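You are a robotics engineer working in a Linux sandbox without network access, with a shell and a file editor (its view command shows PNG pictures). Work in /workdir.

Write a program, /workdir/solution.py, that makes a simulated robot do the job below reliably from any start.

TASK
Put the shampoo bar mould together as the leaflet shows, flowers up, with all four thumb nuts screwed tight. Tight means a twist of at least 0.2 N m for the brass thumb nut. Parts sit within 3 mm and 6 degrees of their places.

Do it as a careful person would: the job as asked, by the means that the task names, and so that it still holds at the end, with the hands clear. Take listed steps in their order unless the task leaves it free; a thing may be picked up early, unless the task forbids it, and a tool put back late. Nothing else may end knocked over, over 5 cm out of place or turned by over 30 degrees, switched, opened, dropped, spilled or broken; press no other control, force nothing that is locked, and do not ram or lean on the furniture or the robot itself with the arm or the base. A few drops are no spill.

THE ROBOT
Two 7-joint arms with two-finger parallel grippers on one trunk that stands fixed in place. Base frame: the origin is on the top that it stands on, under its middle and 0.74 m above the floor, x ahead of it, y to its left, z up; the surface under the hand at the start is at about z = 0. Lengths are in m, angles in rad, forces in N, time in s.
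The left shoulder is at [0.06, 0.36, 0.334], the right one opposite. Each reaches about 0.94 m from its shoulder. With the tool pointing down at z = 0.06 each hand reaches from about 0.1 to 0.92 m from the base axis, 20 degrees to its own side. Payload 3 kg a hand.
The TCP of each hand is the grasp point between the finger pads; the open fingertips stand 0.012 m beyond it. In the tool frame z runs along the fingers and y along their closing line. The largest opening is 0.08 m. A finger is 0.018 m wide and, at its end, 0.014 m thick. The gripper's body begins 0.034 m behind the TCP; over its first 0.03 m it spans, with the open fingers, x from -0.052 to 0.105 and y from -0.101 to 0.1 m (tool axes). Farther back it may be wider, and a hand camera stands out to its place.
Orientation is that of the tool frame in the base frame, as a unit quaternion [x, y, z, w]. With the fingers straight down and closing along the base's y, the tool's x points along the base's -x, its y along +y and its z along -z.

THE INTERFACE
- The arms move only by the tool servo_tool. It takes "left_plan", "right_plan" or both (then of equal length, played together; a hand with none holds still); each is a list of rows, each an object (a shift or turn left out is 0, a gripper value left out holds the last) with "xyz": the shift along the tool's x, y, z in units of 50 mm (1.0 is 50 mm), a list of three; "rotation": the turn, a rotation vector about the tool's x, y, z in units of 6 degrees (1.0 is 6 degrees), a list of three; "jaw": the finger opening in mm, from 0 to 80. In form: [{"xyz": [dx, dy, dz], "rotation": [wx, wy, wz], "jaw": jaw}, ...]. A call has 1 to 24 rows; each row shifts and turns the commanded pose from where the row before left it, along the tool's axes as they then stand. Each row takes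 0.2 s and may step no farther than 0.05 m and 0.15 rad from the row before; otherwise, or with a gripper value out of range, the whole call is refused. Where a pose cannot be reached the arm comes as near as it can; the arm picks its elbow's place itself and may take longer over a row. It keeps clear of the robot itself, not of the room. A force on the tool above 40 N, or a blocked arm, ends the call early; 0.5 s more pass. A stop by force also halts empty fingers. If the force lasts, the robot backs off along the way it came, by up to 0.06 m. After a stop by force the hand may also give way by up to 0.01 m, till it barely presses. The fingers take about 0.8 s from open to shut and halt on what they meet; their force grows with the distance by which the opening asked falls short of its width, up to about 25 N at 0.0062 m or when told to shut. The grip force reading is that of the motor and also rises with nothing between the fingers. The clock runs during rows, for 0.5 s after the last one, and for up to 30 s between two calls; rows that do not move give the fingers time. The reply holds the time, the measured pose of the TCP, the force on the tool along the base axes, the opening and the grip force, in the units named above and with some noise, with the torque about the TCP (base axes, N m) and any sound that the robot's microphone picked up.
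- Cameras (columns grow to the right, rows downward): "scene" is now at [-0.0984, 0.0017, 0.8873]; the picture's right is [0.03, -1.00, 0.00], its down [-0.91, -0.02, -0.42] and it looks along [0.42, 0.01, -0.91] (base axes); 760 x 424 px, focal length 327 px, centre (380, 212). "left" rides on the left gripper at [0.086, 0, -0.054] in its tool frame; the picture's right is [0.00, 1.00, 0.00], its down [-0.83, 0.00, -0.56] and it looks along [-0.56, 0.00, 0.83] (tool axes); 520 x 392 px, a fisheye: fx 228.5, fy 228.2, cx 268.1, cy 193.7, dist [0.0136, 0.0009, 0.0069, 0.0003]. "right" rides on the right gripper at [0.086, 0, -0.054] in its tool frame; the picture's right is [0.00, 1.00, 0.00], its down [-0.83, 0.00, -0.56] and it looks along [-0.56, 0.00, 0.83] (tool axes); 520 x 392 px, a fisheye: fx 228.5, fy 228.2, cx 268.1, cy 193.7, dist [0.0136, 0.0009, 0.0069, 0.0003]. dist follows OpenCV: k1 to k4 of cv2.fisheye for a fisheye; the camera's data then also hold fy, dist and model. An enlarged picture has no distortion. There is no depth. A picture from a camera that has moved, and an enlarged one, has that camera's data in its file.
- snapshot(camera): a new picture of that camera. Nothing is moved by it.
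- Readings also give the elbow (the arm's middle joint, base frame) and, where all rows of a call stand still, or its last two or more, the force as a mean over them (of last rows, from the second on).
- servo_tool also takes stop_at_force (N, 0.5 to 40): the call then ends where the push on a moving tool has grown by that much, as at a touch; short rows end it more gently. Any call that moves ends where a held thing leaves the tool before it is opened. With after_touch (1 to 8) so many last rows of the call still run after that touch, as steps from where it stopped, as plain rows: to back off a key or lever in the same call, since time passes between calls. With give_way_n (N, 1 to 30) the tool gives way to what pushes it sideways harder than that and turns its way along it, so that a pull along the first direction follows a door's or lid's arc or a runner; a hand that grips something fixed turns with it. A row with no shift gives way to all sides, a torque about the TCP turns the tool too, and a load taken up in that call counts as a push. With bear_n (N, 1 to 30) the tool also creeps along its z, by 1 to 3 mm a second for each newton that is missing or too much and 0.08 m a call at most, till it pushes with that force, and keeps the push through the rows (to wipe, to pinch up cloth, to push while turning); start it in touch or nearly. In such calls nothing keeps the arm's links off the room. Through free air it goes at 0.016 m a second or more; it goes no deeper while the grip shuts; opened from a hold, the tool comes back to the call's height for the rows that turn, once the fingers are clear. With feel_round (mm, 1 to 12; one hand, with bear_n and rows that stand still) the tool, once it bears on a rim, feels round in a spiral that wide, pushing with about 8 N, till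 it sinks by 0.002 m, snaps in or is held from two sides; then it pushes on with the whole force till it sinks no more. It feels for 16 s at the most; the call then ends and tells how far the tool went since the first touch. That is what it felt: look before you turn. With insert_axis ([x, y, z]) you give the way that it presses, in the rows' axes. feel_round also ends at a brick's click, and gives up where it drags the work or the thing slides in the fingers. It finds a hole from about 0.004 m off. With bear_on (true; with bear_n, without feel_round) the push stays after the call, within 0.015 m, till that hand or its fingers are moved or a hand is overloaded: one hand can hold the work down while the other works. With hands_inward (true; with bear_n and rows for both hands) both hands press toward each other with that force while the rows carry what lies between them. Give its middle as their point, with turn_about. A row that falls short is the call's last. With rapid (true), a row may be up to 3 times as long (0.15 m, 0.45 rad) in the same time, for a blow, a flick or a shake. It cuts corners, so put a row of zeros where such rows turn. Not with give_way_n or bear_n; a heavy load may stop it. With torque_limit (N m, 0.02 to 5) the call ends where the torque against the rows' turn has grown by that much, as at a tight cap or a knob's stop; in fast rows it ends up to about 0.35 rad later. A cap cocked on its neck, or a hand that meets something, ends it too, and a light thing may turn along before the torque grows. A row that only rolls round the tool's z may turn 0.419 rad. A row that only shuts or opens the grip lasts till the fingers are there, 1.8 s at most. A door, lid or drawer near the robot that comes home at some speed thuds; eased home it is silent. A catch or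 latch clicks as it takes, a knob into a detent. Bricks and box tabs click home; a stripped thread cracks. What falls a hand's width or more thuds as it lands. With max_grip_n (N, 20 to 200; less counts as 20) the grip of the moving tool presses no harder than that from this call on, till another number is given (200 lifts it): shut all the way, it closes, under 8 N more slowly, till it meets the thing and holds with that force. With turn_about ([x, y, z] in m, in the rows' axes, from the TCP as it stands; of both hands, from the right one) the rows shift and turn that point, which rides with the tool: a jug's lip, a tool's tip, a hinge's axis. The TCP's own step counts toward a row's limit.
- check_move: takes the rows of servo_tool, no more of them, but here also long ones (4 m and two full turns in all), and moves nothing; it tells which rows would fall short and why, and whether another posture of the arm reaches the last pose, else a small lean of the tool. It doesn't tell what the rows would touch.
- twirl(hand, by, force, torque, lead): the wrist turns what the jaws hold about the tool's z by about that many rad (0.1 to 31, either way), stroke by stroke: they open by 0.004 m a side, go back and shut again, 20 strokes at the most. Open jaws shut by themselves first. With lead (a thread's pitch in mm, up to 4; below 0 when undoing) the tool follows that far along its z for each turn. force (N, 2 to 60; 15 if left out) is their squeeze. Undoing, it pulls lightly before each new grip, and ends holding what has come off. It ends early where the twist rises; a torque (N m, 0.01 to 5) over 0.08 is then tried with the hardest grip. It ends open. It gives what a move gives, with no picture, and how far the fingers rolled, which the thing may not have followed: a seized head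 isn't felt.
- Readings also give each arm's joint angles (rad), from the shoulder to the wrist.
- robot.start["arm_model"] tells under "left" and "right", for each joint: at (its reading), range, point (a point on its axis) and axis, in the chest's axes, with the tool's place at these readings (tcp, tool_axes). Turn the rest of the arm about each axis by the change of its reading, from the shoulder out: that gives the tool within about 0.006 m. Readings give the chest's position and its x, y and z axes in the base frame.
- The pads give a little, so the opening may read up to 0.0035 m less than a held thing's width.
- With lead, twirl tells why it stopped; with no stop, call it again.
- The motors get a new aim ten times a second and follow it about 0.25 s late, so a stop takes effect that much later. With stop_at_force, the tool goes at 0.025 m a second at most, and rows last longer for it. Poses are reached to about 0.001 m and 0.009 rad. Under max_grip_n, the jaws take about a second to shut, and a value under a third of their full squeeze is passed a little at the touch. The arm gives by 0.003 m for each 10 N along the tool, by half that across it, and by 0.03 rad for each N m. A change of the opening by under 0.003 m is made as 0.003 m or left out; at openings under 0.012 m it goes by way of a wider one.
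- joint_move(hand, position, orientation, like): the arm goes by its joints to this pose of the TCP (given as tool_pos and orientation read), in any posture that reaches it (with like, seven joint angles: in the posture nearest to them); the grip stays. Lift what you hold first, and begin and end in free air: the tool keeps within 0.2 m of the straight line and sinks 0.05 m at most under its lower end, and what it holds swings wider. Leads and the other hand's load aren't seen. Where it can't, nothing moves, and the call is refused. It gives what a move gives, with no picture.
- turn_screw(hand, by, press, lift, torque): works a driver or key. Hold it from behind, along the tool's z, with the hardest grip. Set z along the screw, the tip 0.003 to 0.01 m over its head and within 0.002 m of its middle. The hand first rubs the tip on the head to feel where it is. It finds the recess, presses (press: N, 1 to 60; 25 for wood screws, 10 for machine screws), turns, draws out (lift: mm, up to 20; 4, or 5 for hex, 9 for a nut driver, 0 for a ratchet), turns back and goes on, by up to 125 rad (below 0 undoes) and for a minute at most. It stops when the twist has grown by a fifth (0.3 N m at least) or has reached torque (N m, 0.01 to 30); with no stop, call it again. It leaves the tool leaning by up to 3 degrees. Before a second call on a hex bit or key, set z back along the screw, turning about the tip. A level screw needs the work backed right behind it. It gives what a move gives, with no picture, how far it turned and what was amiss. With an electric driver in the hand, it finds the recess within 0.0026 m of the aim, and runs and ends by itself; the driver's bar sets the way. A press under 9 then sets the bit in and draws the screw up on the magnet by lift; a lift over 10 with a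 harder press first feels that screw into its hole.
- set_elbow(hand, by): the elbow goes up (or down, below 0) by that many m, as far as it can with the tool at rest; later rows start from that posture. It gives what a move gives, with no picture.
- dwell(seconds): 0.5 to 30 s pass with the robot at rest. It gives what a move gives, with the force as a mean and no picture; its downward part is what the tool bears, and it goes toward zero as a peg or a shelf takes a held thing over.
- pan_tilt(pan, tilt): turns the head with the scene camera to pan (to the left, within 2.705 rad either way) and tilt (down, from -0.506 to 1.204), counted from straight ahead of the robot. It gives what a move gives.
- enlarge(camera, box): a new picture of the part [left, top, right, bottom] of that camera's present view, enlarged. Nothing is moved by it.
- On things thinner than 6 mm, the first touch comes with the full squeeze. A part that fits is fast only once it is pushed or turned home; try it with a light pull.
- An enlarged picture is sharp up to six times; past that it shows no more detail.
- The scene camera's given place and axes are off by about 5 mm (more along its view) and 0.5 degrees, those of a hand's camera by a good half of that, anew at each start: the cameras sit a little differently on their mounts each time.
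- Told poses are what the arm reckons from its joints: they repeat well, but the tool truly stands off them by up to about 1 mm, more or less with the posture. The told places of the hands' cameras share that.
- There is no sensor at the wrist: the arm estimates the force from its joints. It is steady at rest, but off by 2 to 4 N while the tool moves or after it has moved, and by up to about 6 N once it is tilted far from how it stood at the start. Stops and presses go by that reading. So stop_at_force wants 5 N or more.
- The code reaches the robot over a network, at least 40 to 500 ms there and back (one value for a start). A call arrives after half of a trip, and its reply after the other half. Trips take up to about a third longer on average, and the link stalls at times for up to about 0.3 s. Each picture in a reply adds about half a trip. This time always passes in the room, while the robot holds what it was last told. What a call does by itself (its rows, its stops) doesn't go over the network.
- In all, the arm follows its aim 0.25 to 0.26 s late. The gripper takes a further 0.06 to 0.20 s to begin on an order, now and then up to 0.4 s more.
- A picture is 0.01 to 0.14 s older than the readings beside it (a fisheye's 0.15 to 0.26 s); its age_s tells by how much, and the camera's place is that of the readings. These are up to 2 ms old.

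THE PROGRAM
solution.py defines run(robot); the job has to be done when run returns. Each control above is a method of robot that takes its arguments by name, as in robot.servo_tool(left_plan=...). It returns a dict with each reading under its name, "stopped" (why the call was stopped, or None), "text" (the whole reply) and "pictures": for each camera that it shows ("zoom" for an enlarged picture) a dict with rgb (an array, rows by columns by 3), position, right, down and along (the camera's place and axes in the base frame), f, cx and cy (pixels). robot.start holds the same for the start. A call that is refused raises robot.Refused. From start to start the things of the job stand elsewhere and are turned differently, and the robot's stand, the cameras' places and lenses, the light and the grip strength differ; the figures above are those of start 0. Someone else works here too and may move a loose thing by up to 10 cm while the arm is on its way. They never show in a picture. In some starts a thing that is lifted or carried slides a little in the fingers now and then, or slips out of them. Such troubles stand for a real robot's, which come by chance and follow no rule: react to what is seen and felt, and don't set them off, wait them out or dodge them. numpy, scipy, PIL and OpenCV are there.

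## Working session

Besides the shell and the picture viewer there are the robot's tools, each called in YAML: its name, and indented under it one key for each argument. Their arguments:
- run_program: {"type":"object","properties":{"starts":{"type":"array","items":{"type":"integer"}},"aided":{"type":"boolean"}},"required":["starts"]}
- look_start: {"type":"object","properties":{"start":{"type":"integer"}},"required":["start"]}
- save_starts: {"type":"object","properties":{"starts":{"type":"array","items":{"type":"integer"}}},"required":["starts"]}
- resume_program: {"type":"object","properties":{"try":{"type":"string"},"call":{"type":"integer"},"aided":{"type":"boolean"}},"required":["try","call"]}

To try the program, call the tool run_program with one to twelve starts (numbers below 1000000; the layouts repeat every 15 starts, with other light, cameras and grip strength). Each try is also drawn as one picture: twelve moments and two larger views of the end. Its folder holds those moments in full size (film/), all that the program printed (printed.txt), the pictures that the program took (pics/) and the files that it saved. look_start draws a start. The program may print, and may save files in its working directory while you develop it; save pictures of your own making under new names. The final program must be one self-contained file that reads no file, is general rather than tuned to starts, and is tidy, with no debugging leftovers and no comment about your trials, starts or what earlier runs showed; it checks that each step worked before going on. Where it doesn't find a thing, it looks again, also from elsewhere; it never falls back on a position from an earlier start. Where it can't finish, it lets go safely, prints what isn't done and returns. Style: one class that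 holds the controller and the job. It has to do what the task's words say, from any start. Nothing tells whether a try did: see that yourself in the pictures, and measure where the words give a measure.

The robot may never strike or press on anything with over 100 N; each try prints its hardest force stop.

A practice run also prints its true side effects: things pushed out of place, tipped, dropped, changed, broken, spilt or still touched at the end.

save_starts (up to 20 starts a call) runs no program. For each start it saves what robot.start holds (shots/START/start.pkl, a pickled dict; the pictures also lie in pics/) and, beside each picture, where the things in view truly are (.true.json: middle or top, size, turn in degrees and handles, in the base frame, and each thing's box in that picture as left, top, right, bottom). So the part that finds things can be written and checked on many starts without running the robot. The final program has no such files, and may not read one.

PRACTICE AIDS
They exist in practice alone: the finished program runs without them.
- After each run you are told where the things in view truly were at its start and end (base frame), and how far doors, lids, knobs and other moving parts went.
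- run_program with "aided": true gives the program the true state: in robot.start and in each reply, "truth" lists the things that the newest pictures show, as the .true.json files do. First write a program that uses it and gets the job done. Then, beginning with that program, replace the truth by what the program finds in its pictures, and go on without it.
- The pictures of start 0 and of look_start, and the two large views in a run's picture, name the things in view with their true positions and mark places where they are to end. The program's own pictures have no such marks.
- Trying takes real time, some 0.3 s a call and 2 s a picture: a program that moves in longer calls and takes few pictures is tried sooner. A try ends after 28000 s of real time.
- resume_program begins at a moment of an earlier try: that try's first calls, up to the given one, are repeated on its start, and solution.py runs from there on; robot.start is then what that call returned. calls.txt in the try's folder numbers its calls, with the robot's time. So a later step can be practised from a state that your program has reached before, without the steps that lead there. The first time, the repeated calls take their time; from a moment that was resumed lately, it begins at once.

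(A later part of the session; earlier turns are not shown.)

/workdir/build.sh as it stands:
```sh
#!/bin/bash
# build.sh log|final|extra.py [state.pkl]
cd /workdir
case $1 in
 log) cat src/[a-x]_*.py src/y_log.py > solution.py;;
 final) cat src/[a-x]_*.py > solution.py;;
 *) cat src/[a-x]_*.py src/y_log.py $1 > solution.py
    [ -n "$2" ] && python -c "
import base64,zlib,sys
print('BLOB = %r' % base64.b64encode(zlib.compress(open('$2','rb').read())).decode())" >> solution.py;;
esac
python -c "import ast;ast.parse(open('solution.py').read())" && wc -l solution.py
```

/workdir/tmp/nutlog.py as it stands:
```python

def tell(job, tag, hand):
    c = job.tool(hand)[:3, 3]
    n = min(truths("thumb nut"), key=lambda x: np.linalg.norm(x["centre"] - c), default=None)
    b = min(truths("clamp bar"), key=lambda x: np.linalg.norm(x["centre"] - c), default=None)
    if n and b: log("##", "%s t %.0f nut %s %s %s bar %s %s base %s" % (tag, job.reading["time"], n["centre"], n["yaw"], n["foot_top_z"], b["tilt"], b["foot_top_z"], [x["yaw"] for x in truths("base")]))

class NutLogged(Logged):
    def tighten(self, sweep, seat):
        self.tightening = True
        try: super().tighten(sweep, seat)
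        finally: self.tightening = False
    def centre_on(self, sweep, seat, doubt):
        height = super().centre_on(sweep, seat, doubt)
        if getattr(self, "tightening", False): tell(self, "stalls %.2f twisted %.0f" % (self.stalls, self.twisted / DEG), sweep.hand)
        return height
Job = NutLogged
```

```bash
cd /workdir; grep -v "sightings" runs/032_start167/log.txt | sed -n '/FLIPPED/,$p' | grep -v "^  [0-9]" | cut -c1-200 | head -50
```

```text
FLIPPED flower plate
    fit#10 v5,6,7,8 find_base base [282.8 110.8   8.2 -90.    0.   -0. ] d [-0.  0.  0.  0.  0. -0.] sup 0.95 sure 0.93 n 598 truth-est [ 0.1 -0.8 -0.2] yaw 0.0 tilt 0
SURVEY missing []
      flower plate [376.9 -69.8   8.3  -0.3  -0.4  -0. ] truth-est [ 0.1 -0.2 -0.1] yaw 0.3 tilt 180
      flower plate [ 377.8 -147.7    8.2   -0.    -0.3    0. ] truth-est [ 0.2 -0.3 -0. ] yaw 0.0 tilt 0
      short wall [317.8 372.9   8.1  -0.   -0.1   0.1] truth-est [ 0.2 -0.9  0.4] yaw 0.0 tilt 0
      short wall [317.9 418.9   8.1   0.    0.    0.1] truth-est [ 0.  -0.9  0.4] yaw -0.0 tilt 0
      long wall [318.  281.1   8.1  -0.1  -0.1   0.2] truth-est [ 0.1 -1.  -0.3] yaw 0.1 tilt 0
      long wall [317.9 327.    8.2  -0.1  -0.1   0.1] truth-est [ 0.2 -1.  -0.3] yaw 0.1 tilt 0
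      thumb nut [ 111.2 -101.     0.    -0.    -0.    -0. ] truth-est [-0.2 -0.  -0. ] yaw -30.0 tilt 0
      thumb nut [116.8 -10.1   0.   -0.   -0.   -0. ] truth-est [ 0.2 -0.9 -0. ] yaw -13.0 tilt 0
      thumb nut [ 194.6 -314.9    0.     0.    -0.    -0. ] truth-est [ 0.5 -0.1 -0. ] yaw -65.0 tilt 0
      thumb nut [ 247.9 -318.9    0.     0.    -0.    -0. ] truth-est [ 0.1 -0.1 -0. ] yaw 6.0 tilt 0
      clamp bar [ 231.4 -132.3    8.1   97.    -0.    -0.2] truth-est [ 0.6 -0.7 -0.1] yaw 0.0 tilt 0
      clamp bar [317.9 468.8   8.1  -0.1  -0.2  -0. ] truth-est [ 0.1 -0.8 -0.1] yaw 0.1 tilt 0
      long divider [443.5 110.7   8.2  90.   -0.   -0.6] truth-est [-0.2 -0.7 -0.1] yaw 0.0 tilt 0
      short divider [ 377.7 -204.9    8.2   -0.    -0.2   -0.6] truth-est [ 0.3 -0.3  0.3] yaw 0.0 tilt 0
      short divider [ 377.7 -251.8    8.2   -0.1   -0.2   -0.2] truth-est [ 0.4 -0.3  0.3] yaw 0.1 tilt 0
DONE recover  fitted 0 call 34 t 92 real 28 s
TAKE flower plate [376.9 -69.8   8.3  -0.3  -0.4  -0. ] left grip [14.  0. 17.  0.  0.  0.] roll 0 cost 4.2 open 62/62 drop 0.0 goal [255.9 110.8  27.7 -90.    0.   -0. ]
    fit#35 v9 measure_loose flower plate [376.8 -70.6   8.6  -0.3  -0.1  -0. ] d [-0.1 -0.8  0.3 -0.   0.3 -0. ] sup 0.99 sure 0.99 n 222 truth-est [ 0.2  0.6 -0.4] yaw 0.3 tilt 180
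    fit#36 v9 rated fallen flower plate [376.8 -70.6   8.7  -0.3  -0.   -0. ] d [-0.   0.   0.1 -0.   0.1 -0. ] sup 0.99 sure 0.99 n 221 truth-est [ 0.2  0.6 -0.5] yaw 0.3 tilt 180
    fit#37 v9 rated flower plate [376.8 -70.6   8.7  -0.3  -0.   -0. ] d [-0.   0.   0.1 -0.   0.1 -0. ] sup 0.99 sure 0.99 n 221 truth-est [ 0.2  0.6 -0.5] yaw 0.3 tilt 180
LIE fallen flower plate [376.8 -70.6   8.7  -0.3  -0.   -0. ] truth-est [ 0.2  0.6 -0.5] yaw 0.3 tilt 180
TAKE flower plate [ 377.8 -147.7    8.2   -0.    -0.3    0. ] left grip [ 0.  0. 17.  0.  0.  0.] roll 0 cost 6.5 open 53/62 drop 0.0 goal [255.9 110.8  27.7 -90.    0.   -0. ]
    fit#38 v10 measure_loose flower plate [ 377.7 -148.5    8.7   -0.    -0.     0. ] d [-0.1 -0.8  0.4 -0.   0.3  0. ] sup 0.99 sure 0.99 n 166 truth-est [ 0.3  0.5 -0.5] yaw 0.0 tilt 0
    fit#39 v10 rated fallen flower plate [ 377.6 -148.5    8.8   -0.     0.     0. ] d [-0.1  0.   0.1 -0.   0.1 -0. ] sup 0.98 sure 0.98 n 166 truth-est [ 0.4  0.5 -0.6] yaw 0.0 tilt 0
    fit#40 v10 rated flower plate [ 377.6 -148.5    8.8   -0.     0.     0. ] d [-0.1  0.   0.1 -0.   0.1 -0. ] sup 0.98 sure 0.98 n 166 truth-est [ 0.4  0.5 -0.6] yaw 0.0 tilt 0
    fit#41 v10 measure_loose fallen flower plate [376.7 -71.    9.1  -0.2   0.    0.2] d [-0.1 -0.4  0.4  0.2  0.   0.1] sup 0.90 sure 0.90 n 203 truth-est [ 0.3  1.  -0.9] yaw 0.2 tilt 180
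    fit#42 v10 measure_loose short divider [ 378.  -205.8    8.1   -0.    -0.3   -0.4] d [ 0.2 -0.9 -0.1  0.2 -0.  -0. ] sup 0.85 sure 0.72 n 157 truth-est [0.1 0.6 0.4] yaw 0.0 tilt 0
    fit#43 v11 measure_loose flower plate [ 377.6 -148.8    9.     0.    -0.1    0. ] d [-0.  -0.3  0.3  0.  -0.1  0. ] sup 0.96 sure 0.93 n 219 truth-est [ 0.4  0.8 -0.8] yaw -0.0 tilt 0
    fit#44 v11 measure_loose flower plate [ 377.6 -148.8    9.     0.    -0.1    0. ] d [-0.  -0.3  0.3  0.  -0.1  0. ] sup 0.96 sure 0.93 n 219 truth-est [ 0.4  0.8 -0.8] yaw -0.0 tilt 0
    fit#45 v11 rated fallen flower plate [ 377.6 -148.8    9.1    0.    -0.2    0.1] d [-0.  0.  0.  0. -0.  0.] sup 0.96 sure 0.93 n 219 truth-est [ 0.4  0.8 -0.9] yaw -0.0 tilt 0
    fit#46 v11 rated flower plate [ 377.6 -148.8    9.1    0.    -0.2    0.1] d [-0.  0.  0.  0. -0.  0.] sup 0.96 sure 0.93 n 219 truth-est [ 0.4  0.8 -0.9] yaw -0.0 tilt 0
    fit#47 v12 measure_base base [282.6 110.2   8.1 -90.   -0.    0. ] d [-0.3 -0.6 -0.1 -0.  -0.  -0. ] sup 0.92 sure 0.89 n 202 truth-est [ 0.5 -0.2 -0.1] yaw 0.0 tilt 0
    fit#48 v12 measure_held flower plate [254.9 110.3 192.1 -89.8   0.6   0. ] d [-0.4 -0.6  0.4 -0.   0.1 -0.2] sup 0.89 sure 0.86 n 201 truth-est [ 1.1 -0.3  0.1] yaw -0.2 tilt 1
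    fit#49 v12 measure_held flower plate [254.9 110.3 192.1 -89.8   0.6   0. ] d [-0.4 -0.6  0.4 -0.   0.1 -0.2] sup 0.89 sure 0.86 n 201 truth-est [ 1.1 -0.3  0.1] yaw -0.2 tilt 1
    fit#50 v12 measure_held flower plate [254.9 110.3 192.1 -89.8   0.6   0. ] d [-0.4 -0.6  0.4 -0.   0.1 -0.2] sup 0.89 sure 0.85 n 201 truth-est [ 1.1 -0.3  0.1] yaw -0.2 tilt 1
    fit#51 v13 measure_base base [282.8 109.9   8.1 -90.    0.    0. ] d [ 0.2 -0.3 -0.1  0.  -0.   0.1] sup 0.93 sure 0.91 n 260 truth-est [ 0.2  0.1 -0.1] yaw -0.0 tilt 0
    fit#52 v13 measure_held flower plate [255.7 110.7  44.9 -89.8   0.1  -0. ] d [-0.3 -0.6  0.3 -0.   0.1 -0.1] sup 0.88 sure 0.83 n 200 truth-est [0.3 0.3 0.3] yaw -0.2 tilt 0
    fit#53 v13 measure_held flower plate [255.7 110.7  44.9 -89.8   0.1   0. ] d [-0.3 -0.6  0.3 -0.   0.1 -0.1] sup 0.87 sure 0.82 n 200 truth-est [0.3 0.3 0.3] yaw -0.2 tilt 0
    fit#54 v13 measure_held flower plate [255.7 110.7  44.9 -89.8   0.1  -0. ] d [-0.3 -0.6  0.3 -0.   0.1 -0.1] sup 0.88 sure 0.83 n 200 truth-est [0.3 0.3 0.3] yaw -0.2 tilt 0
    fit#55 v14 measure_base base [282.8 109.9   8.3 -90.    0.    0.1] d [-0.  -0.1  0.1  0.  -0.1 -0. ] sup 0.94 sure 0.90 n 219 truth-est [ 0.3  0.1 -0.2] yaw -0.0 tilt 0
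    fit#56 v14 measure_held flower plate [255.5 110.1  28.4 -89.8   0.   -0.1] d [-0.2 -0.6  0.1  0.1  0.1 -0.2] sup 0.93 sure 0.92 n 199 truth-est [ 0.4 -0.1 -0.2] yaw -0.2 tilt 0
    fit#57 v14 measure_held flower plate [255.5 110.1  28.4 -89.8   0.   -0.1] d [-0.2 -0.6  0.1  0.1  0.1 -0.2] sup 0.93 sure 0.92 n 199 truth-est [ 0.4 -0.1 -0.2] yaw -0.2 tilt 0
    fit#58 v14 measure_held flower plate [255.5 110.1  28.4 -89.8   0.   -0.1] d [-0.2 -0.6  0.1  0.1  0.1 -0.2] sup 0.93 sure 0.92 n 199 truth-est [ 0.5 -0.1 -0.2] yaw -0.2 tilt 0
    fit#59 v15 measure_base base [282.6 110.1   8.3 -90.    0.    0.1] d [-0.2  0.3  0.1  0.  -0.1 -0. ] sup 0.91 sure 0.87 n 409 truth-est [ 0.5 -0.1 -0.2] yaw -0.0 tilt 0
    fit#60 v15 measure_seated flower plate [255.6 110.3  28.6 -89.8   0.3   0.1] d [ 0.1  0.2 -0.3  0.3  0.   0.2] sup 0.96 sure 0.94 n 164 truth-est [ 0.4 -0.3 -0.4] yaw -0.2 tilt 0
    proud 1.3
DONE fill flower plate fitted 1 call 58 t 138 real 141 s
```

```bash
cd /workdir; cp -r src tmp/src_033; ./build.sh tmp/nutlog.py
```

```text
2123 solution.py
```

run_program:
  starts: [181,188,189,191,194,182,183,184,186,187,192,193]
  aided: true

```text
start 181: the program ran to its end; ended at 1250 s after 711 calls; force stops 0; side effects: none; picture: runs/033_start181/film.png
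truly, at the start (base frame, m): mould base middle [0.284, 0.112, 0.053], turned 97.0 degrees; flower plate middle [0.428, -0.07, 0.013], turned 0.0 degrees; short wall middle [0.368, 0.372, 0.034], turned 0.0 degrees; long wall middle [0.368, 0.28, 0.031], turned 0.0 degrees; short divider middle [0.428, -0.205, 0.026], turned 0.0 degrees; clamp bar middle [0.379, 0.505, 0.014], turned 7.0 degrees; flower plate middle [0.428, -0.148, 0.013], turned 0.0 degrees; short wall middle [0.368, 0.418, 0.034], turned 0.0 degrees; long wall middle [0.368, 0.326, 0.031], turned 0.0 degrees; short divider middle [0.428, -0.252, 0.026], turned 0.0 degrees; clamp bar middle [0.308, -0.15, 0.014], turned -90.0 degrees; long divider middle [0.493, 0.11, 0.031], turned -90.0 degrees; brass thumb nut middle [0.097, -0.019, 0.007], turned -63.0 degrees; brass thumb nut middle [0.231, -0.155, 0.015], turned -76.0 degrees; brass thumb nut middle [0.273, -0.324, 0.007], turned -179.0 degrees; brass thumb nut middle [0.164, -0.176, 0.007], turned 29.0 degrees
truly, at the end (base frame, m): mould base middle [0.284, 0.106, 0.053], turned 96.0 degrees; flower plate middle [0.257, 0.103, 0.033], turned 96.0 degrees; short wall middle [0.275, 0.19, 0.049], turned 6.0 degrees; long wall middle [0.341, 0.112, 0.051], turned -84.0 degrees; short divider middle [0.281, 0.132, 0.056], turned -174.0 degrees; clamp bar middle [0.295, 0.007, 0.08], turned -174.0 degrees; flower plate middle [0.311, 0.109, 0.033], turned 96.0 degrees; short wall middle [0.293, 0.021, 0.049], turned 6.0 degrees; long wall middle [0.226, 0.099, 0.051], turned -84.0 degrees; short divider middle [0.286, 0.078, 0.056], turned 6.0 degrees; clamp bar middle [0.273, 0.205, 0.08], turned -174.0 degrees; long divider middle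 [0.283, 0.105, 0.051], turned -84.0 degrees; brass thumb nut middle [0.198, 0.197, 0.093], turned 123.0 degrees; brass thumb nut middle [0.349, 0.214, 0.093], turned 126.0 degrees; brass thumb nut middle [0.37, 0.015, 0.093], turned 31.0 degrees; brass thumb nut middle [0.219, -0.002, 0.093], turned -53.0 degrees
mishap at call 345 fill clamp bar : the clamp bar doesn't go in
fitted 15 calls 711 views 194 time 1249.5

start 188: the program ran to its end; ended at 1127 s after 669 calls; force stops 1, the hardest at 40 N; side effects: none; picture: runs/033_start188/film.png
truly, at the start (base frame, m): mould base middle [0.333, 0.01, 0.053], turned -90.0 degrees; flower plate middle [0.428, -0.17, 0.013], turned 0.0 degrees; short wall middle [0.368, 0.272, 0.034], turned 0.0 degrees; long wall middle [0.368, 0.18, 0.031], turned 0.0 degrees; short divider middle [0.428, -0.305, 0.026], turned 0.0 degrees; clamp bar middle [0.412, 0.408, 0.014], turned -167.0 degrees; flower plate middle [0.428, -0.248, 0.013], turned 0.0 degrees; short wall middle [0.368, 0.318, 0.034], turned 0.0 degrees; long wall middle [0.368, 0.226, 0.031], turned 0.0 degrees; short divider middle [0.428, -0.352, 0.026], turned 0.0 degrees; clamp bar middle [0.308, -0.25, 0.014], turned -90.0 degrees; long divider middle [0.493, 0.01, 0.031], turned -90.0 degrees; brass thumb nut middle [0.088, -0.1, 0.007], turned 100.0 degrees; brass thumb nut middle [0.219, -0.24, 0.015], turned -93.0 degrees; brass thumb nut middle [0.199, -0.377, 0.009], turned -9.0 degrees; brass thumb nut middle [0.249, -0.291, 0.015], turned -83.0 degrees
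truly, at the end (base frame, m): mould base middle [0.334, 0.009, 0.053], turned -91.0 degrees; flower plate middle [0.307, 0.01, 0.033], turned 89.0 degrees; short wall middle [0.335, 0.095, 0.049], turned 179.0 degrees; long wall middle [0.276, 0.011, 0.051], turned -91.0 degrees; short divider middle [0.335, 0.037, 0.056], turned 179.0 degrees; clamp bar middle [0.335, 0.11, 0.08], turned -1.0 degrees; flower plate middle [0.361, 0.009, 0.033], turned 89.0 degrees; short wall middle [0.333, -0.075, 0.049], turned -1.0 degrees; long wall middle [0.392, 0.009, 0.051], turned -91.0 degrees; short divider middle [0.334, -0.017, 0.056], turned -1.0 degrees; clamp bar middle [0.333, -0.09, 0.08], turned -1.0 degrees; long divider middle [0.334, 0.01, 0.051], turned -91.0 degrees; brass thumb nut middle [0.257, -0.089, 0.093], turned 86.0 degrees; brass thumb nut middle [0.26, 0.111, 0.093], turned 35.0 degrees; brass thumb nut middle [0.409, -0.092, 0.093], turned -12.0 degrees; brass thumb nut middle [0.412, 0.108, 0.093], turned -81.0 degrees
mishap at call 246 fill clamp bar : the clamp bar isn't where it was
mishap at call 328 screw thumb nut : the hand was held up at a thumb nut
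mishap at call 528 fill thumb nut : the thumb nut isn't where it was
fitted 15 calls 669 views 181 time 1127.1

start 189: the program ran to its end; ended at 1136 s after 694 calls; force stops 0; side effects: none; picture: runs/033_start189/film.png
truly, at the start (base frame, m): mould base middle [0.316, 0.115, 0.053], turned 1.0 degrees; flower plate middle [0.428, -0.07, 0.013], turned 0.0 degrees; short wall middle [0.368, 0.372, 0.034], turned 0.0 degrees; long wall middle [0.401, 0.299, 0.031], turned 179.0 degrees; short divider middle [0.428, -0.205, 0.026], turned 0.0 degrees; clamp bar middle [0.356, 0.516, 0.013], turned 51.0 degrees; flower plate middle [0.428, -0.148, 0.013], turned 0.0 degrees; short wall middle [0.368, 0.418, 0.034], turned 0.0 degrees; long wall middle [0.368, 0.326, 0.031], turned 0.0 degrees; short divider middle [0.428, -0.252, 0.026], turned 0.0 degrees; clamp bar middle [0.308, -0.15, 0.014], turned -90.0 degrees; long divider middle [0.493, 0.11, 0.031], turned -90.0 degrees; brass thumb nut middle [0.119, 0.036, 0.007], turned 65.0 degrees; brass thumb nut middle [0.063, -0.12, 0.007], turned 49.0 degrees; brass thumb nut middle [0.113, -0.209, 0.007], turned -11.0 degrees; brass thumb nut middle [0.305, -0.323, 0.007], turned 29.0 degrees
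truly, at the end (base frame, m): mould base middle [0.312, 0.117, 0.053], turned 2.0 degrees; flower plate middle [0.313, 0.09, 0.033], turned -178.0 degrees; short wall middle [0.227, 0.114, 0.049], turned -88.0 degrees; long wall middle [0.314, 0.059, 0.051], turned 2.0 degrees; short divider middle [0.285, 0.117, 0.056], turned 92.0 degrees; clamp bar middle [0.412, 0.121, 0.08], turned -88.0 degrees; flower plate middle [0.311, 0.144, 0.033], turned 2.0 degrees; short wall middle [0.397, 0.12, 0.049], turned 92.0 degrees; long wall middle [0.309, 0.175, 0.051], turned -178.0 degrees; short divider middle [0.339, 0.118, 0.056], turned -88.0 degrees; clamp bar middle [0.212, 0.114, 0.08], turned -88.0 degrees; long divider middle [0.312, 0.117, 0.051], turned -178.0 degrees; brass thumb nut middle [0.21, 0.19, 0.093], turned -24.0 degrees; brass thumb nut middle [0.414, 0.044, 0.093], turned -161.0 degrees; brass thumb nut middle [0.41, 0.196, 0.093], turned 89.0 degrees; brass thumb nut middle [0.215, 0.038, 0.093], turned -84.0 degrees
mishap at call 54 fill flower plate : the flower plate isn't where it was
mishap at call 81 fill flower plate : the flower plate can't be fitted as it is held
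mishap at call 147 fill short wall : the hand was held up on its way
mishap at call 352 fill thumb nut : the hand was held up on its way
fitted 15 calls 694 views 186 time 1135.5

start 191: the program ran to its end; ended at 1040 s after 640 calls; force stops 0; side effects: none; picture: runs/033_start191/film.png
truly, at the start (base frame, m): mould base middle [0.3, 0.125, 0.053], turned -8.0 degrees; flower plate middle [0.438, -0.074, 0.013], turned 0.0 degrees; short wall middle [0.379, 0.369, 0.034], turned 0.0 degrees; long wall middle [0.379, 0.277, 0.031], turned 0.0 degrees; short divider middle [0.437, -0.209, 0.026], turned 0.0 degrees; clamp bar middle [0.468, 0.502, 0.014], turned 161.0 degrees; flower plate middle [0.437, -0.152, 0.013], turned 0.0 degrees; short wall middle [0.38, 0.415, 0.034], turned 0.0 degrees; long wall middle [0.379, 0.323, 0.031], turned 0.0 degrees; short divider middle [0.437, -0.256, 0.026], turned 0.0 degrees; clamp bar middle [0.317, -0.153, 0.014], turned -90.0 degrees; long divider middle [0.503, 0.106, 0.031], turned -90.0 degrees; brass thumb nut middle [0.299, -0.027, 0.015], turned -128.0 degrees; brass thumb nut middle [0.192, -0.1, 0.007], turned 158.0 degrees; brass thumb nut middle [0.28, -0.164, 0.015], turned -96.0 degrees; brass thumb nut middle [0.2, -0.165, 0.007], turned 92.0 degrees
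truly, at the end (base frame, m): mould base middle [0.294, 0.118, 0.052], turned -11.0 degrees; flower plate middle [0.289, 0.092, 0.032], turned 169.0 degrees; short wall middle [0.211, 0.135, 0.046], turned 79.0 degrees; long wall middle [0.282, 0.061, 0.05], turned 169.0 degrees; short divider middle [0.267, 0.123, 0.054], turned -101.0 degrees; clamp bar middle [0.195, 0.138, 0.078], turned -101.0 degrees; flower plate middle [0.299, 0.144, 0.032], turned 168.0 degrees; short wall middle [0.377, 0.101, 0.049], turned 79.0 degrees; long wall middle [0.305, 0.175, 0.05], turned -11.0 degrees; short divider middle [0.32, 0.112, 0.055], turned 79.0 degrees; clamp bar middle [0.391, 0.098, 0.081], turned -101.0 degrees; long divider middle [0.294, 0.118, 0.05], turned 168.0 degrees; brass thumb nut middle [0.21, 0.212, 0.091], turned 178.0 degrees; brass thumb nut middle [0.18, 0.063, 0.091], turned 50.0 degrees; brass thumb nut middle [0.376, 0.024, 0.094], turned -106.0 degrees; brass thumb nut middle [0.406, 0.173, 0.094], turned 132.0 degrees
mishap at call 188 fill short divider : the hand was held up on its way
mishap at call 247 fill clamp bar : the hand was held up on its way
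mishap at call 510 fill thumb nut : the arm was held up on its way
fitted 15 calls 640 views 172 time 1040.2

start 194: the program ran to its end; ended at 1154 s after 697 calls; force stops 0; side effects: none; picture: runs/033_start194/film.png
truly, at the start (base frame, m): mould base middle [0.321, 0.132, 0.053], turned -163.0 degrees; flower plate middle [0.428, -0.07, 0.013], turned 0.0 degrees; short wall middle [0.368, 0.372, 0.034], turned 0.0 degrees; long wall middle [0.368, 0.28, 0.031], turned 0.0 degrees; short divider middle [0.428, -0.205, 0.026], turned 0.0 degrees; clamp bar middle [0.416, 0.516, 0.013], turned -10.0 degrees; flower plate middle [0.428, -0.148, 0.013], turned 0.0 degrees; short wall middle [0.368, 0.418, 0.034], turned 0.0 degrees; long wall middle [0.357, 0.306, 0.031], turned 180.0 degrees; short divider middle [0.428, -0.252, 0.026], turned 0.0 degrees; clamp bar middle [0.233, -0.11, 0.014], turned 177.0 degrees; long divider middle [0.493, 0.11, 0.031], turned -90.0 degrees; brass thumb nut middle [0.125, 0.001, 0.007], turned -98.0 degrees; brass thumb nut middle [0.198, -0.152, 0.009], turned 90.0 degrees; brass thumb nut middle [0.144, -0.198, 0.007], turned 68.0 degrees; brass thumb nut middle [0.294, -0.238, 0.015], turned -159.0 degrees
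truly, at the end (base frame, m): mould base middle [0.32, 0.133, 0.053], turned -162.0 degrees; flower plate middle [0.328, 0.108, 0.033], turned -161.0 degrees; short wall middle [0.4, 0.16, 0.049], turned -72.0 degrees; long wall middle [0.338, 0.079, 0.051], turned -161.0 degrees; short divider middle [0.294, 0.125, 0.056], turned -71.0 degrees; clamp bar middle [0.414, 0.165, 0.08], turned -72.0 degrees; flower plate middle [0.311, 0.159, 0.033], turned -162.0 degrees; short wall middle [0.239, 0.106, 0.049], turned -71.0 degrees; long wall middle [0.3, 0.188, 0.051], turned 19.0 degrees; short divider middle [0.345, 0.142, 0.056], turned -71.0 degrees; clamp bar middle [0.225, 0.102, 0.08], turned -71.0 degrees; long divider middle [0.319, 0.133, 0.051], turned -162.0 degrees; brass thumb nut middle [0.201, 0.174, 0.093], turned 128.0 degrees; brass thumb nut middle [0.439, 0.093, 0.093], turned 63.0 degrees; brass thumb nut middle [0.39, 0.237, 0.093], turned 35.0 degrees; brass thumb nut middle [0.249, 0.03, 0.093], turned -142.0 degrees
mishap at call 258 fill clamp bar : the clamp bar can't be fitted as it is held
mishap at call 507 fill thumb nut : there is no room to grip the thumb nut
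fitted 15 calls 697 views 184 time 1154.3

start 182: the program ran to its end; ended at 364 s after 209 calls; force stops 0; side effects: none; picture: runs/033_start182/film.png
truly, at the start (base frame, m): mould base middle [0.283, 0.11, 0.053], turned -90.0 degrees; flower plate middle [0.378, -0.07, 0.013], turned 0.0 degrees; short wall middle [0.318, 0.372, 0.034], turned 0.0 degrees; long wall middle [0.318, 0.28, 0.031], turned 0.0 degrees; short divider middle [0.378, -0.205, 0.026], turned 0.0 degrees; clamp bar middle [0.318, 0.468, 0.014], turned 0.0 degrees; flower plate middle [0.378, -0.148, 0.013], turned 0.0 degrees; short wall middle [0.318, 0.418, 0.034], turned 0.0 degrees; long wall middle [0.318, 0.326, 0.031], turned 0.0 degrees; short divider middle [0.378, -0.252, 0.026], turned 0.0 degrees; clamp bar middle [0.232, -0.133, 0.014], turned -83.0 degrees; long divider middle [0.443, 0.11, 0.031], turned -90.0 degrees; brass thumb nut middle [0.117, -0.011, 0.007], turned 167.0 degrees; brass thumb nut middle [0.111, -0.101, 0.007], turned -30.0 degrees; brass thumb nut middle [0.195, -0.315, 0.007], turned 115.0 degrees; brass thumb nut middle [0.248, -0.319, 0.007], turned -174.0 degrees
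truly, at the end (base frame, m): mould base middle [0.283, 0.11, 0.053], turned -90.0 degrees; flower plate middle [0.256, 0.11, 0.033], turned -90.0 degrees; short wall middle [0.283, 0.195, 0.049], turned 0.0 degrees; long wall middle [0.341, 0.11, 0.051], turned 90.0 degrees; short divider middle [0.378, -0.205, 0.026], turned 0.0 degrees; clamp bar middle [0.318, 0.468, 0.014], turned 0.0 degrees; flower plate middle [0.31, 0.11, 0.033], turned -90.0 degrees; short wall middle [0.283, 0.025, 0.049], turned 0.0 degrees; long wall middle [0.225, 0.111, 0.051], turned 90.0 degrees; short divider middle [0.378, -0.252, 0.026], turned 0.0 degrees; clamp bar middle [0.232, -0.133, 0.014], turned -83.0 degrees; long divider middle [0.447, 0.108, 0.043], turned -90.0 degrees; brass thumb nut middle [0.117, -0.011, 0.007], turned 167.0 degrees; brass thumb nut middle [0.111, -0.101, 0.007], turned -30.0 degrees; brass thumb nut middle [0.195, -0.315, 0.007], turned 115.0 degrees; brass thumb nut middle [0.248, -0.319, 0.007], turned -174.0 degrees
mishap at call 171 fill long divider : the hand was held up on its way
mishap at call 179 fill long divider : no long divider is found that can be taken
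mishap at call 184 fill long divider : no long divider is found that can be taken
mishap at call 189 fill long divider : no long divider is found that can be taken
mishap at call 194 fill long divider : no long divider is found that can be taken
mishap at call 199 fill long divider : no long divider is found that can be taken
mishap at call 204 fill long divider : no long divider is found that can be taken
mishap at call 209 fill long divider : no long divider is found that can be taken
Stopped, as no long divider is found that can be taken. Not done: fit a long divider; fit a short divider; fit a short divider; fit a clamp bar; fit a clamp bar; fit a thumb nut; run down a thumb nut; fit a thumb nut; tighten a thumb nut; tighten a thumb nut; fit a thumb nut; run down a thumb nut; fit a thumb nut; tighten a thumb nut; tighten a thumb nut
fitted 6 calls 209 views 80 time 293.5

start 183: the program ran to its end; ended at 1553 s after 789 calls; force stops 0; side effects: none; picture: runs/033_start183/film.png
truly, at the start (base frame, m): mould base middle [0.271, 0.143, 0.053], turned -48.0 degrees; flower plate middle [0.428, -0.07, 0.013], turned 0.0 degrees; short wall middle [0.368, 0.372, 0.034], turned 0.0 degrees; long wall middle [0.458, 0.096, 0.031], turned 96.0 degrees; short divider middle [0.428, -0.205, 0.026], turned 0.0 degrees; clamp bar middle [0.371, 0.501, 0.014], turned -3.0 degrees; flower plate middle [0.428, -0.148, 0.013], turned 0.0 degrees; short wall middle [0.368, 0.418, 0.034], turned 0.0 degrees; long wall middle [0.368, 0.326, 0.031], turned 0.0 degrees; short divider middle [0.428, -0.252, 0.026], turned 0.0 degrees; clamp bar middle [0.308, -0.15, 0.014], turned -90.0 degrees; long divider middle [0.493, 0.11, 0.031], turned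 -90.0 degrees; brass thumb nut middle [0.135, -0.047, 0.007], turned -92.0 degrees; brass thumb nut middle [0.214, -0.125, 0.015], turned 72.0 degrees; brass thumb nut middle [0.251, -0.285, 0.015], turned -4.0 degrees; brass thumb nut middle [0.213, -0.191, 0.015], turned -146.0 degrees
truly, at the end (base frame, m): mould base middle [0.275, 0.144, 0.053], turned -50.0 degrees; flower plate middle [0.255, 0.126, 0.033], turned 130.0 degrees; short wall middle [0.331, 0.079, 0.049], turned -140.0 degrees; long wall middle [0.32, 0.181, 0.051], turned -50.0 degrees; short divider middle [0.259, 0.165, 0.056], turned -140.0 degrees; clamp bar middle [0.34, 0.068, 0.08], turned -140.0 degrees; flower plate middle [0.296, 0.161, 0.033], turned 130.0 degrees; short wall middle [0.221, 0.209, 0.049], turned -140.0 degrees; long wall middle [0.232, 0.107, 0.051], turned 130.0 degrees; short divider middle [0.293, 0.123, 0.056], turned -140.0 degrees; clamp bar middle [0.211, 0.22, 0.08], turned -140.0 degrees; long divider middle [0.276, 0.144, 0.051], turned -50.0 degrees; brass thumb nut middle [0.152, 0.171, 0.093], turned 13.0 degrees; brass thumb nut middle [0.282, 0.018, 0.093], turned 2.0 degrees; brass thumb nut middle [0.398, 0.117, 0.093], turned 73.0 degrees; brass thumb nut middle [0.268, 0.269, 0.093], turned -6.0 degrees
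mishap at call 74 fill short wall : the short wall isn't where it was
mishap at call 128 fill short wall : the hand was held up on its way
mishap at call 199 fill short wall : no short wall is found that can be taken
mishap at call 465 fill thumb nut : the hand was held up on its way
fitted 15 calls 789 views 218 time 1552.7

start 184: the program ran to its end; ended at 1169 s after 695 calls; force stops 0; side effects: none; picture: runs/033_start184/film.png
truly, at the start (base frame, m): mould base middle [0.325, 0.096, 0.053], turned 163.0 degrees; flower plate middle [0.428, -0.07, 0.013], turned 0.0 degrees; short wall middle [0.368, 0.372, 0.034], turned 0.0 degrees; long wall middle [0.368, 0.28, 0.031], turned 0.0 degrees; short divider middle [0.428, -0.205, 0.026], turned 0.0 degrees; clamp bar middle [0.329, 0.499, 0.014], turned -166.0 degrees; flower plate middle [0.473, -0.157, 0.013], turned -5.0 degrees; short wall middle [0.368, 0.418, 0.034], turned 0.0 degrees; long wall middle [0.368, 0.326, 0.031], turned 0.0 degrees; short divider middle [0.428, -0.252, 0.026], turned 0.0 degrees; clamp bar middle [0.308, -0.15, 0.014], turned -90.0 degrees; long divider middle [0.493, 0.11, 0.031], turned -90.0 degrees; brass thumb nut middle [0.071, 0.043, 0.007], turned 13.0 degrees; brass thumb nut middle [0.262, -0.105, 0.015], turned -40.0 degrees; brass thumb nut middle [0.058, -0.233, 0.007], turned 116.0 degrees; brass thumb nut middle [0.199, -0.17, 0.01], turned 154.0 degrees
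truly, at the end (base frame, m): mould base middle [0.325, 0.096, 0.053], turned 163.0 degrees; flower plate middle [0.317, 0.07, 0.033], turned -17.0 degrees; short wall middle [0.244, 0.121, 0.049], turned -107.0 degrees; long wall middle [0.308, 0.041, 0.051], turned 163.0 degrees; short divider middle [0.299, 0.104, 0.056], turned 73.0 degrees; clamp bar middle [0.421, 0.068, 0.08], turned 73.0 degrees; flower plate middle [0.333, 0.122, 0.033], turned -17.0 degrees; short wall middle [0.407, 0.072, 0.049], turned 73.0 degrees; long wall middle [0.342, 0.152, 0.051], turned -16.0 degrees; short divider middle [0.351, 0.088, 0.056], turned -107.0 degrees; clamp bar middle [0.229, 0.125, 0.08], turned -106.0 degrees; long divider middle [0.325, 0.096, 0.051], turned -17.0 degrees; brass thumb nut middle [0.442, 0.141, 0.093], turned -156.0 degrees; brass thumb nut middle [0.207, 0.052, 0.093], turned -57.0 degrees; brass thumb nut middle [0.399, -0.005, 0.093], turned -88.0 degrees; brass thumb nut middle [0.251, 0.198, 0.093], turned 156.0 degrees
mishap at call 285 fill clamp bar : the clamp bar can't be fitted as it is held
mishap at call 376 fill thumb nut : the hand was held up on its way
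fitted 15 calls 695 views 188 time 1168.6

start 186: the program ran to its end; ended at 1455 s after 692 calls; force stops 0; side effects: none; picture: runs/033_start186/film.png
truly, at the start (base frame, m): mould base middle [0.29, 0.124, 0.053], turned 167.0 degrees; flower plate middle [0.428, -0.07, 0.013], turned 0.0 degrees; short wall middle [0.368, 0.372, 0.034], turned 0.0 degrees; long wall middle [0.368, 0.28, 0.031], turned 0.0 degrees; short divider middle [0.428, -0.205, 0.026], turned 0.0 degrees; clamp bar middle [0.435, 0.521, 0.01], turned 0.0 degrees; flower plate middle [0.428, -0.148, 0.013], turned 0.0 degrees; short wall middle [0.368, 0.418, 0.034], turned 0.0 degrees; long wall middle [0.368, 0.326, 0.031], turned 0.0 degrees; short divider middle [0.428, -0.252, 0.026], turned 0.0 degrees; clamp bar middle [0.308, -0.15, 0.014], turned -90.0 degrees; long divider middle [0.493, 0.11, 0.031], turned -90.0 degrees; brass thumb nut middle [0.209, -0.064, 0.015], turned -67.0 degrees; brass thumb nut middle [0.246, -0.12, 0.015], turned -90.0 degrees; brass thumb nut middle [0.154, -0.183, 0.007], turned -39.0 degrees; brass thumb nut middle [0.247, -0.323, 0.007], turned -64.0 degrees
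truly, at the end (base frame, m): mould base middle [0.293, 0.121, 0.053], turned 167.0 degrees; flower plate middle [0.287, 0.094, 0.033], turned -13.0 degrees; short wall middle [0.21, 0.14, 0.049], turned -103.0 degrees; long wall middle [0.281, 0.064, 0.051], turned 167.0 degrees; short divider middle [0.267, 0.126, 0.056], turned -103.0 degrees; clamp bar middle [0.39, 0.098, 0.08], turned -103.0 degrees; flower plate middle [0.299, 0.147, 0.033], turned -13.0 degrees; short wall middle [0.376, 0.101, 0.049], turned -103.0 degrees; long wall middle [0.306, 0.177, 0.051], turned -13.0 degrees; short divider middle [0.32, 0.114, 0.056], turned 77.0 degrees; clamp bar middle [0.196, 0.144, 0.08], turned -103.0 degrees; long divider middle [0.293, 0.12, 0.051], turned -13.0 degrees; brass thumb nut middle [0.178, 0.069, 0.093], turned -173.0 degrees; brass thumb nut middle [0.212, 0.217, 0.093], turned -82.0 degrees; brass thumb nut middle [0.373, 0.024, 0.093], turned -53.0 degrees; brass thumb nut middle [0.407, 0.172, 0.093], turned 118.0 degrees
fitted 15 calls 692 views 187 time 1455.2

start 187: the program ran to its end; ended at 1113 s after 624 calls; force stops 0; side effects: none; picture: runs/033_start187/film.png
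truly, at the start (base frame, m): mould base middle [0.274, 0.1, 0.053], turned 18.0 degrees; flower plate middle [0.428, -0.07, 0.013], turned 0.0 degrees; short wall middle [0.368, 0.372, 0.034], turned 0.0 degrees; long wall middle [0.368, 0.28, 0.031], turned 0.0 degrees; short divider middle [0.428, -0.205, 0.026], turned 0.0 degrees; clamp bar middle [0.458, 0.509, 0.014], turned -8.0 degrees; flower plate middle [0.428, -0.148, 0.013], turned 0.0 degrees; short wall middle [0.368, 0.418, 0.034], turned 0.0 degrees; long wall middle [0.368, 0.326, 0.031], turned 0.0 degrees; short divider middle [0.428, -0.252, 0.026], turned 0.0 degrees; clamp bar middle [0.316, -0.132, 0.014], turned 93.0 degrees; long divider middle [0.493, 0.11, 0.031], turned -90.0 degrees; brass thumb nut middle [0.246, -0.06, 0.015], turned -90.0 degrees; brass thumb nut middle [0.13, -0.102, 0.007], turned -17.0 degrees; brass thumb nut middle [0.311, -0.299, 0.009], turned -103.0 degrees; brass thumb nut middle [0.239, -0.324, 0.007], turned 79.0 degrees
truly, at the end (base frame, m): mould base middle [0.271, 0.104, 0.052], turned 17.0 degrees; flower plate middle [0.279, 0.079, 0.032], turned -163.0 degrees; short wall middle [0.352, 0.129, 0.049], turned -73.0 degrees; long wall middle [0.254, 0.159, 0.05], turned 17.0 degrees; short divider middle [0.296, 0.112, 0.055], turned -73.0 degrees; clamp bar middle [0.365, 0.133, 0.081], turned -73.0 degrees; flower plate middle [0.263, 0.13, 0.032], turned -163.0 degrees; short wall middle [0.19, 0.08, 0.046], turned -73.0 degrees; long wall middle [0.288, 0.049, 0.05], turned -163.0 degrees; short divider middle [0.245, 0.097, 0.054], turned -73.0 degrees; clamp bar middle [0.175, 0.075, 0.078], turned 107.0 degrees; long divider middle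 [0.271, 0.105, 0.05], turned 17.0 degrees; brass thumb nut middle [0.152, 0.148, 0.091], turned -82.0 degrees; brass thumb nut middle [0.196, 0.003, 0.091], turned 0.0 degrees; brass thumb nut middle [0.344, 0.206, 0.094], turned -5.0 degrees; brass thumb nut middle [0.388, 0.06, 0.094], turned 166.0 degrees
mishap at call 54 fill flower plate : the flower plate isn't where it was
fitted 15 calls 624 views 167 time 1113.0

start 192: the program ran to its end; ended at 1012 s after 599 calls; force stops 0; side effects: none; picture: runs/033_start192/film.png
truly, at the start (base frame, m): mould base middle [0.333, 0.11, 0.053], turned -90.0 degrees; flower plate middle [0.428, -0.07, 0.013], turned 0.0 degrees; short wall middle [0.368, 0.372, 0.034], turned 0.0 degrees; long wall middle [0.368, 0.28, 0.031], turned 0.0 degrees; short divider middle [0.428, -0.205, 0.026], turned 0.0 degrees; clamp bar middle [0.368, 0.468, 0.014], turned 0.0 degrees; flower plate middle [0.428, -0.148, 0.013], turned 0.0 degrees; short wall middle [0.368, 0.418, 0.034], turned 0.0 degrees; long wall middle [0.368, 0.326, 0.031], turned 0.0 degrees; short divider middle [0.428, -0.252, 0.026], turned 0.0 degrees; clamp bar middle [0.308, -0.15, 0.014], turned -90.0 degrees; long divider middle [0.493, 0.11, 0.031], turned -90.0 degrees; brass thumb nut middle [0.163, 0.019, 0.007], turned 158.0 degrees; brass thumb nut middle [0.245, -0.097, 0.015], turned -44.0 degrees; brass thumb nut middle [0.199, -0.254, 0.009], turned -53.0 degrees; brass thumb nut middle [0.273, -0.32, 0.007], turned -60.0 degrees
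truly, at the end (base frame, m): mould base middle [0.332, 0.105, 0.053], turned -91.0 degrees; flower plate middle [0.305, 0.105, 0.033], turned -91.0 degrees; short wall middle [0.331, 0.02, 0.049], turned -1.0 degrees; long wall middle [0.39, 0.104, 0.051], turned 89.0 degrees; short divider middle [0.332, 0.132, 0.056], turned 179.0 degrees; clamp bar middle [0.33, 0.006, 0.08], turned 179.0 degrees; flower plate middle [0.359, 0.105, 0.033], turned 89.0 degrees; short wall middle [0.334, 0.19, 0.049], turned -1.0 degrees; long wall middle [0.274, 0.106, 0.051], turned -91.0 degrees; short divider middle [0.331, 0.078, 0.056], turned 179.0 degrees; clamp bar middle [0.334, 0.205, 0.08], turned -1.0 degrees; long divider middle [0.332, 0.105, 0.051], turned -91.0 degrees; brass thumb nut middle [0.258, 0.206, 0.093], turned -35.0 degrees; brass thumb nut middle [0.41, 0.204, 0.093], turned -142.0 degrees; brass thumb nut middle [0.407, 0.004, 0.093], turned -103.0 degrees; brass thumb nut middle [0.255, 0.006, 0.093], turned 31.0 degrees
fitted 15 calls 599 views 158 time 1012.3

start 193: the program ran to its end; ended at 985 s after 580 calls; force stops 0; side effects: none; picture: runs/033_start193/film.png
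truly, at the start (base frame, m): mould base middle [0.314, 0.12, 0.053], turned -26.0 degrees; flower plate middle [0.428, -0.07, 0.013], turned 0.0 degrees; short wall middle [0.368, 0.372, 0.034], turned 0.0 degrees; long wall middle [0.368, 0.28, 0.031], turned 0.0 degrees; short divider middle [0.428, -0.205, 0.026], turned 0.0 degrees; clamp bar middle [0.368, 0.468, 0.014], turned 0.0 degrees; flower plate middle [0.428, -0.148, 0.013], turned 0.0 degrees; short wall middle [0.368, 0.418, 0.034], turned 0.0 degrees; long wall middle [0.368, 0.326, 0.031], turned 0.0 degrees; short divider middle [0.428, -0.252, 0.026], turned 0.0 degrees; clamp bar middle [0.308, -0.15, 0.014], turned -90.0 degrees; long divider middle [0.493, 0.11, 0.031], turned -90.0 degrees; brass thumb nut middle [0.12, 0.007, 0.007], turned -177.0 degrees; brass thumb nut middle [0.244, -0.106, 0.015], turned -168.0 degrees; brass thumb nut middle [0.242, -0.226, 0.015], turned 79.0 degrees; brass thumb nut middle [0.096, -0.159, 0.007], turned 34.0 degrees
truly, at the end (base frame, m): mould base middle [0.317, 0.12, 0.053], turned -26.0 degrees; flower plate middle [0.305, 0.095, 0.033], turned -26.0 degrees; short wall middle [0.24, 0.157, 0.049], turned -116.0 degrees; long wall middle [0.291, 0.068, 0.051], turned -26.0 degrees; short divider middle [0.293, 0.132, 0.056], turned 64.0 degrees; clamp bar middle [0.406, 0.076, 0.08], turned 64.0 degrees; flower plate middle [0.329, 0.144, 0.033], turned -26.0 degrees; short wall middle [0.393, 0.083, 0.049], turned -116.0 degrees; long wall middle [0.342, 0.173, 0.051], turned -26.0 degrees; short divider middle [0.341, 0.109, 0.056], turned -116.0 degrees; clamp bar middle [0.227, 0.164, 0.08], turned -116.0 degrees; long divider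 middle [0.317, 0.12, 0.051], turned 154.0 degrees; brass thumb nut middle [0.193, 0.095, 0.093], turned -175.0 degrees; brass thumb nut middle [0.259, 0.232, 0.093], turned -109.0 degrees; brass thumb nut middle [0.374, 0.008, 0.093], turned 143.0 degrees; brass thumb nut middle [0.44, 0.145, 0.093], turned -7.0 degrees
fitted 15 calls 580 views 155 time 984.7
```

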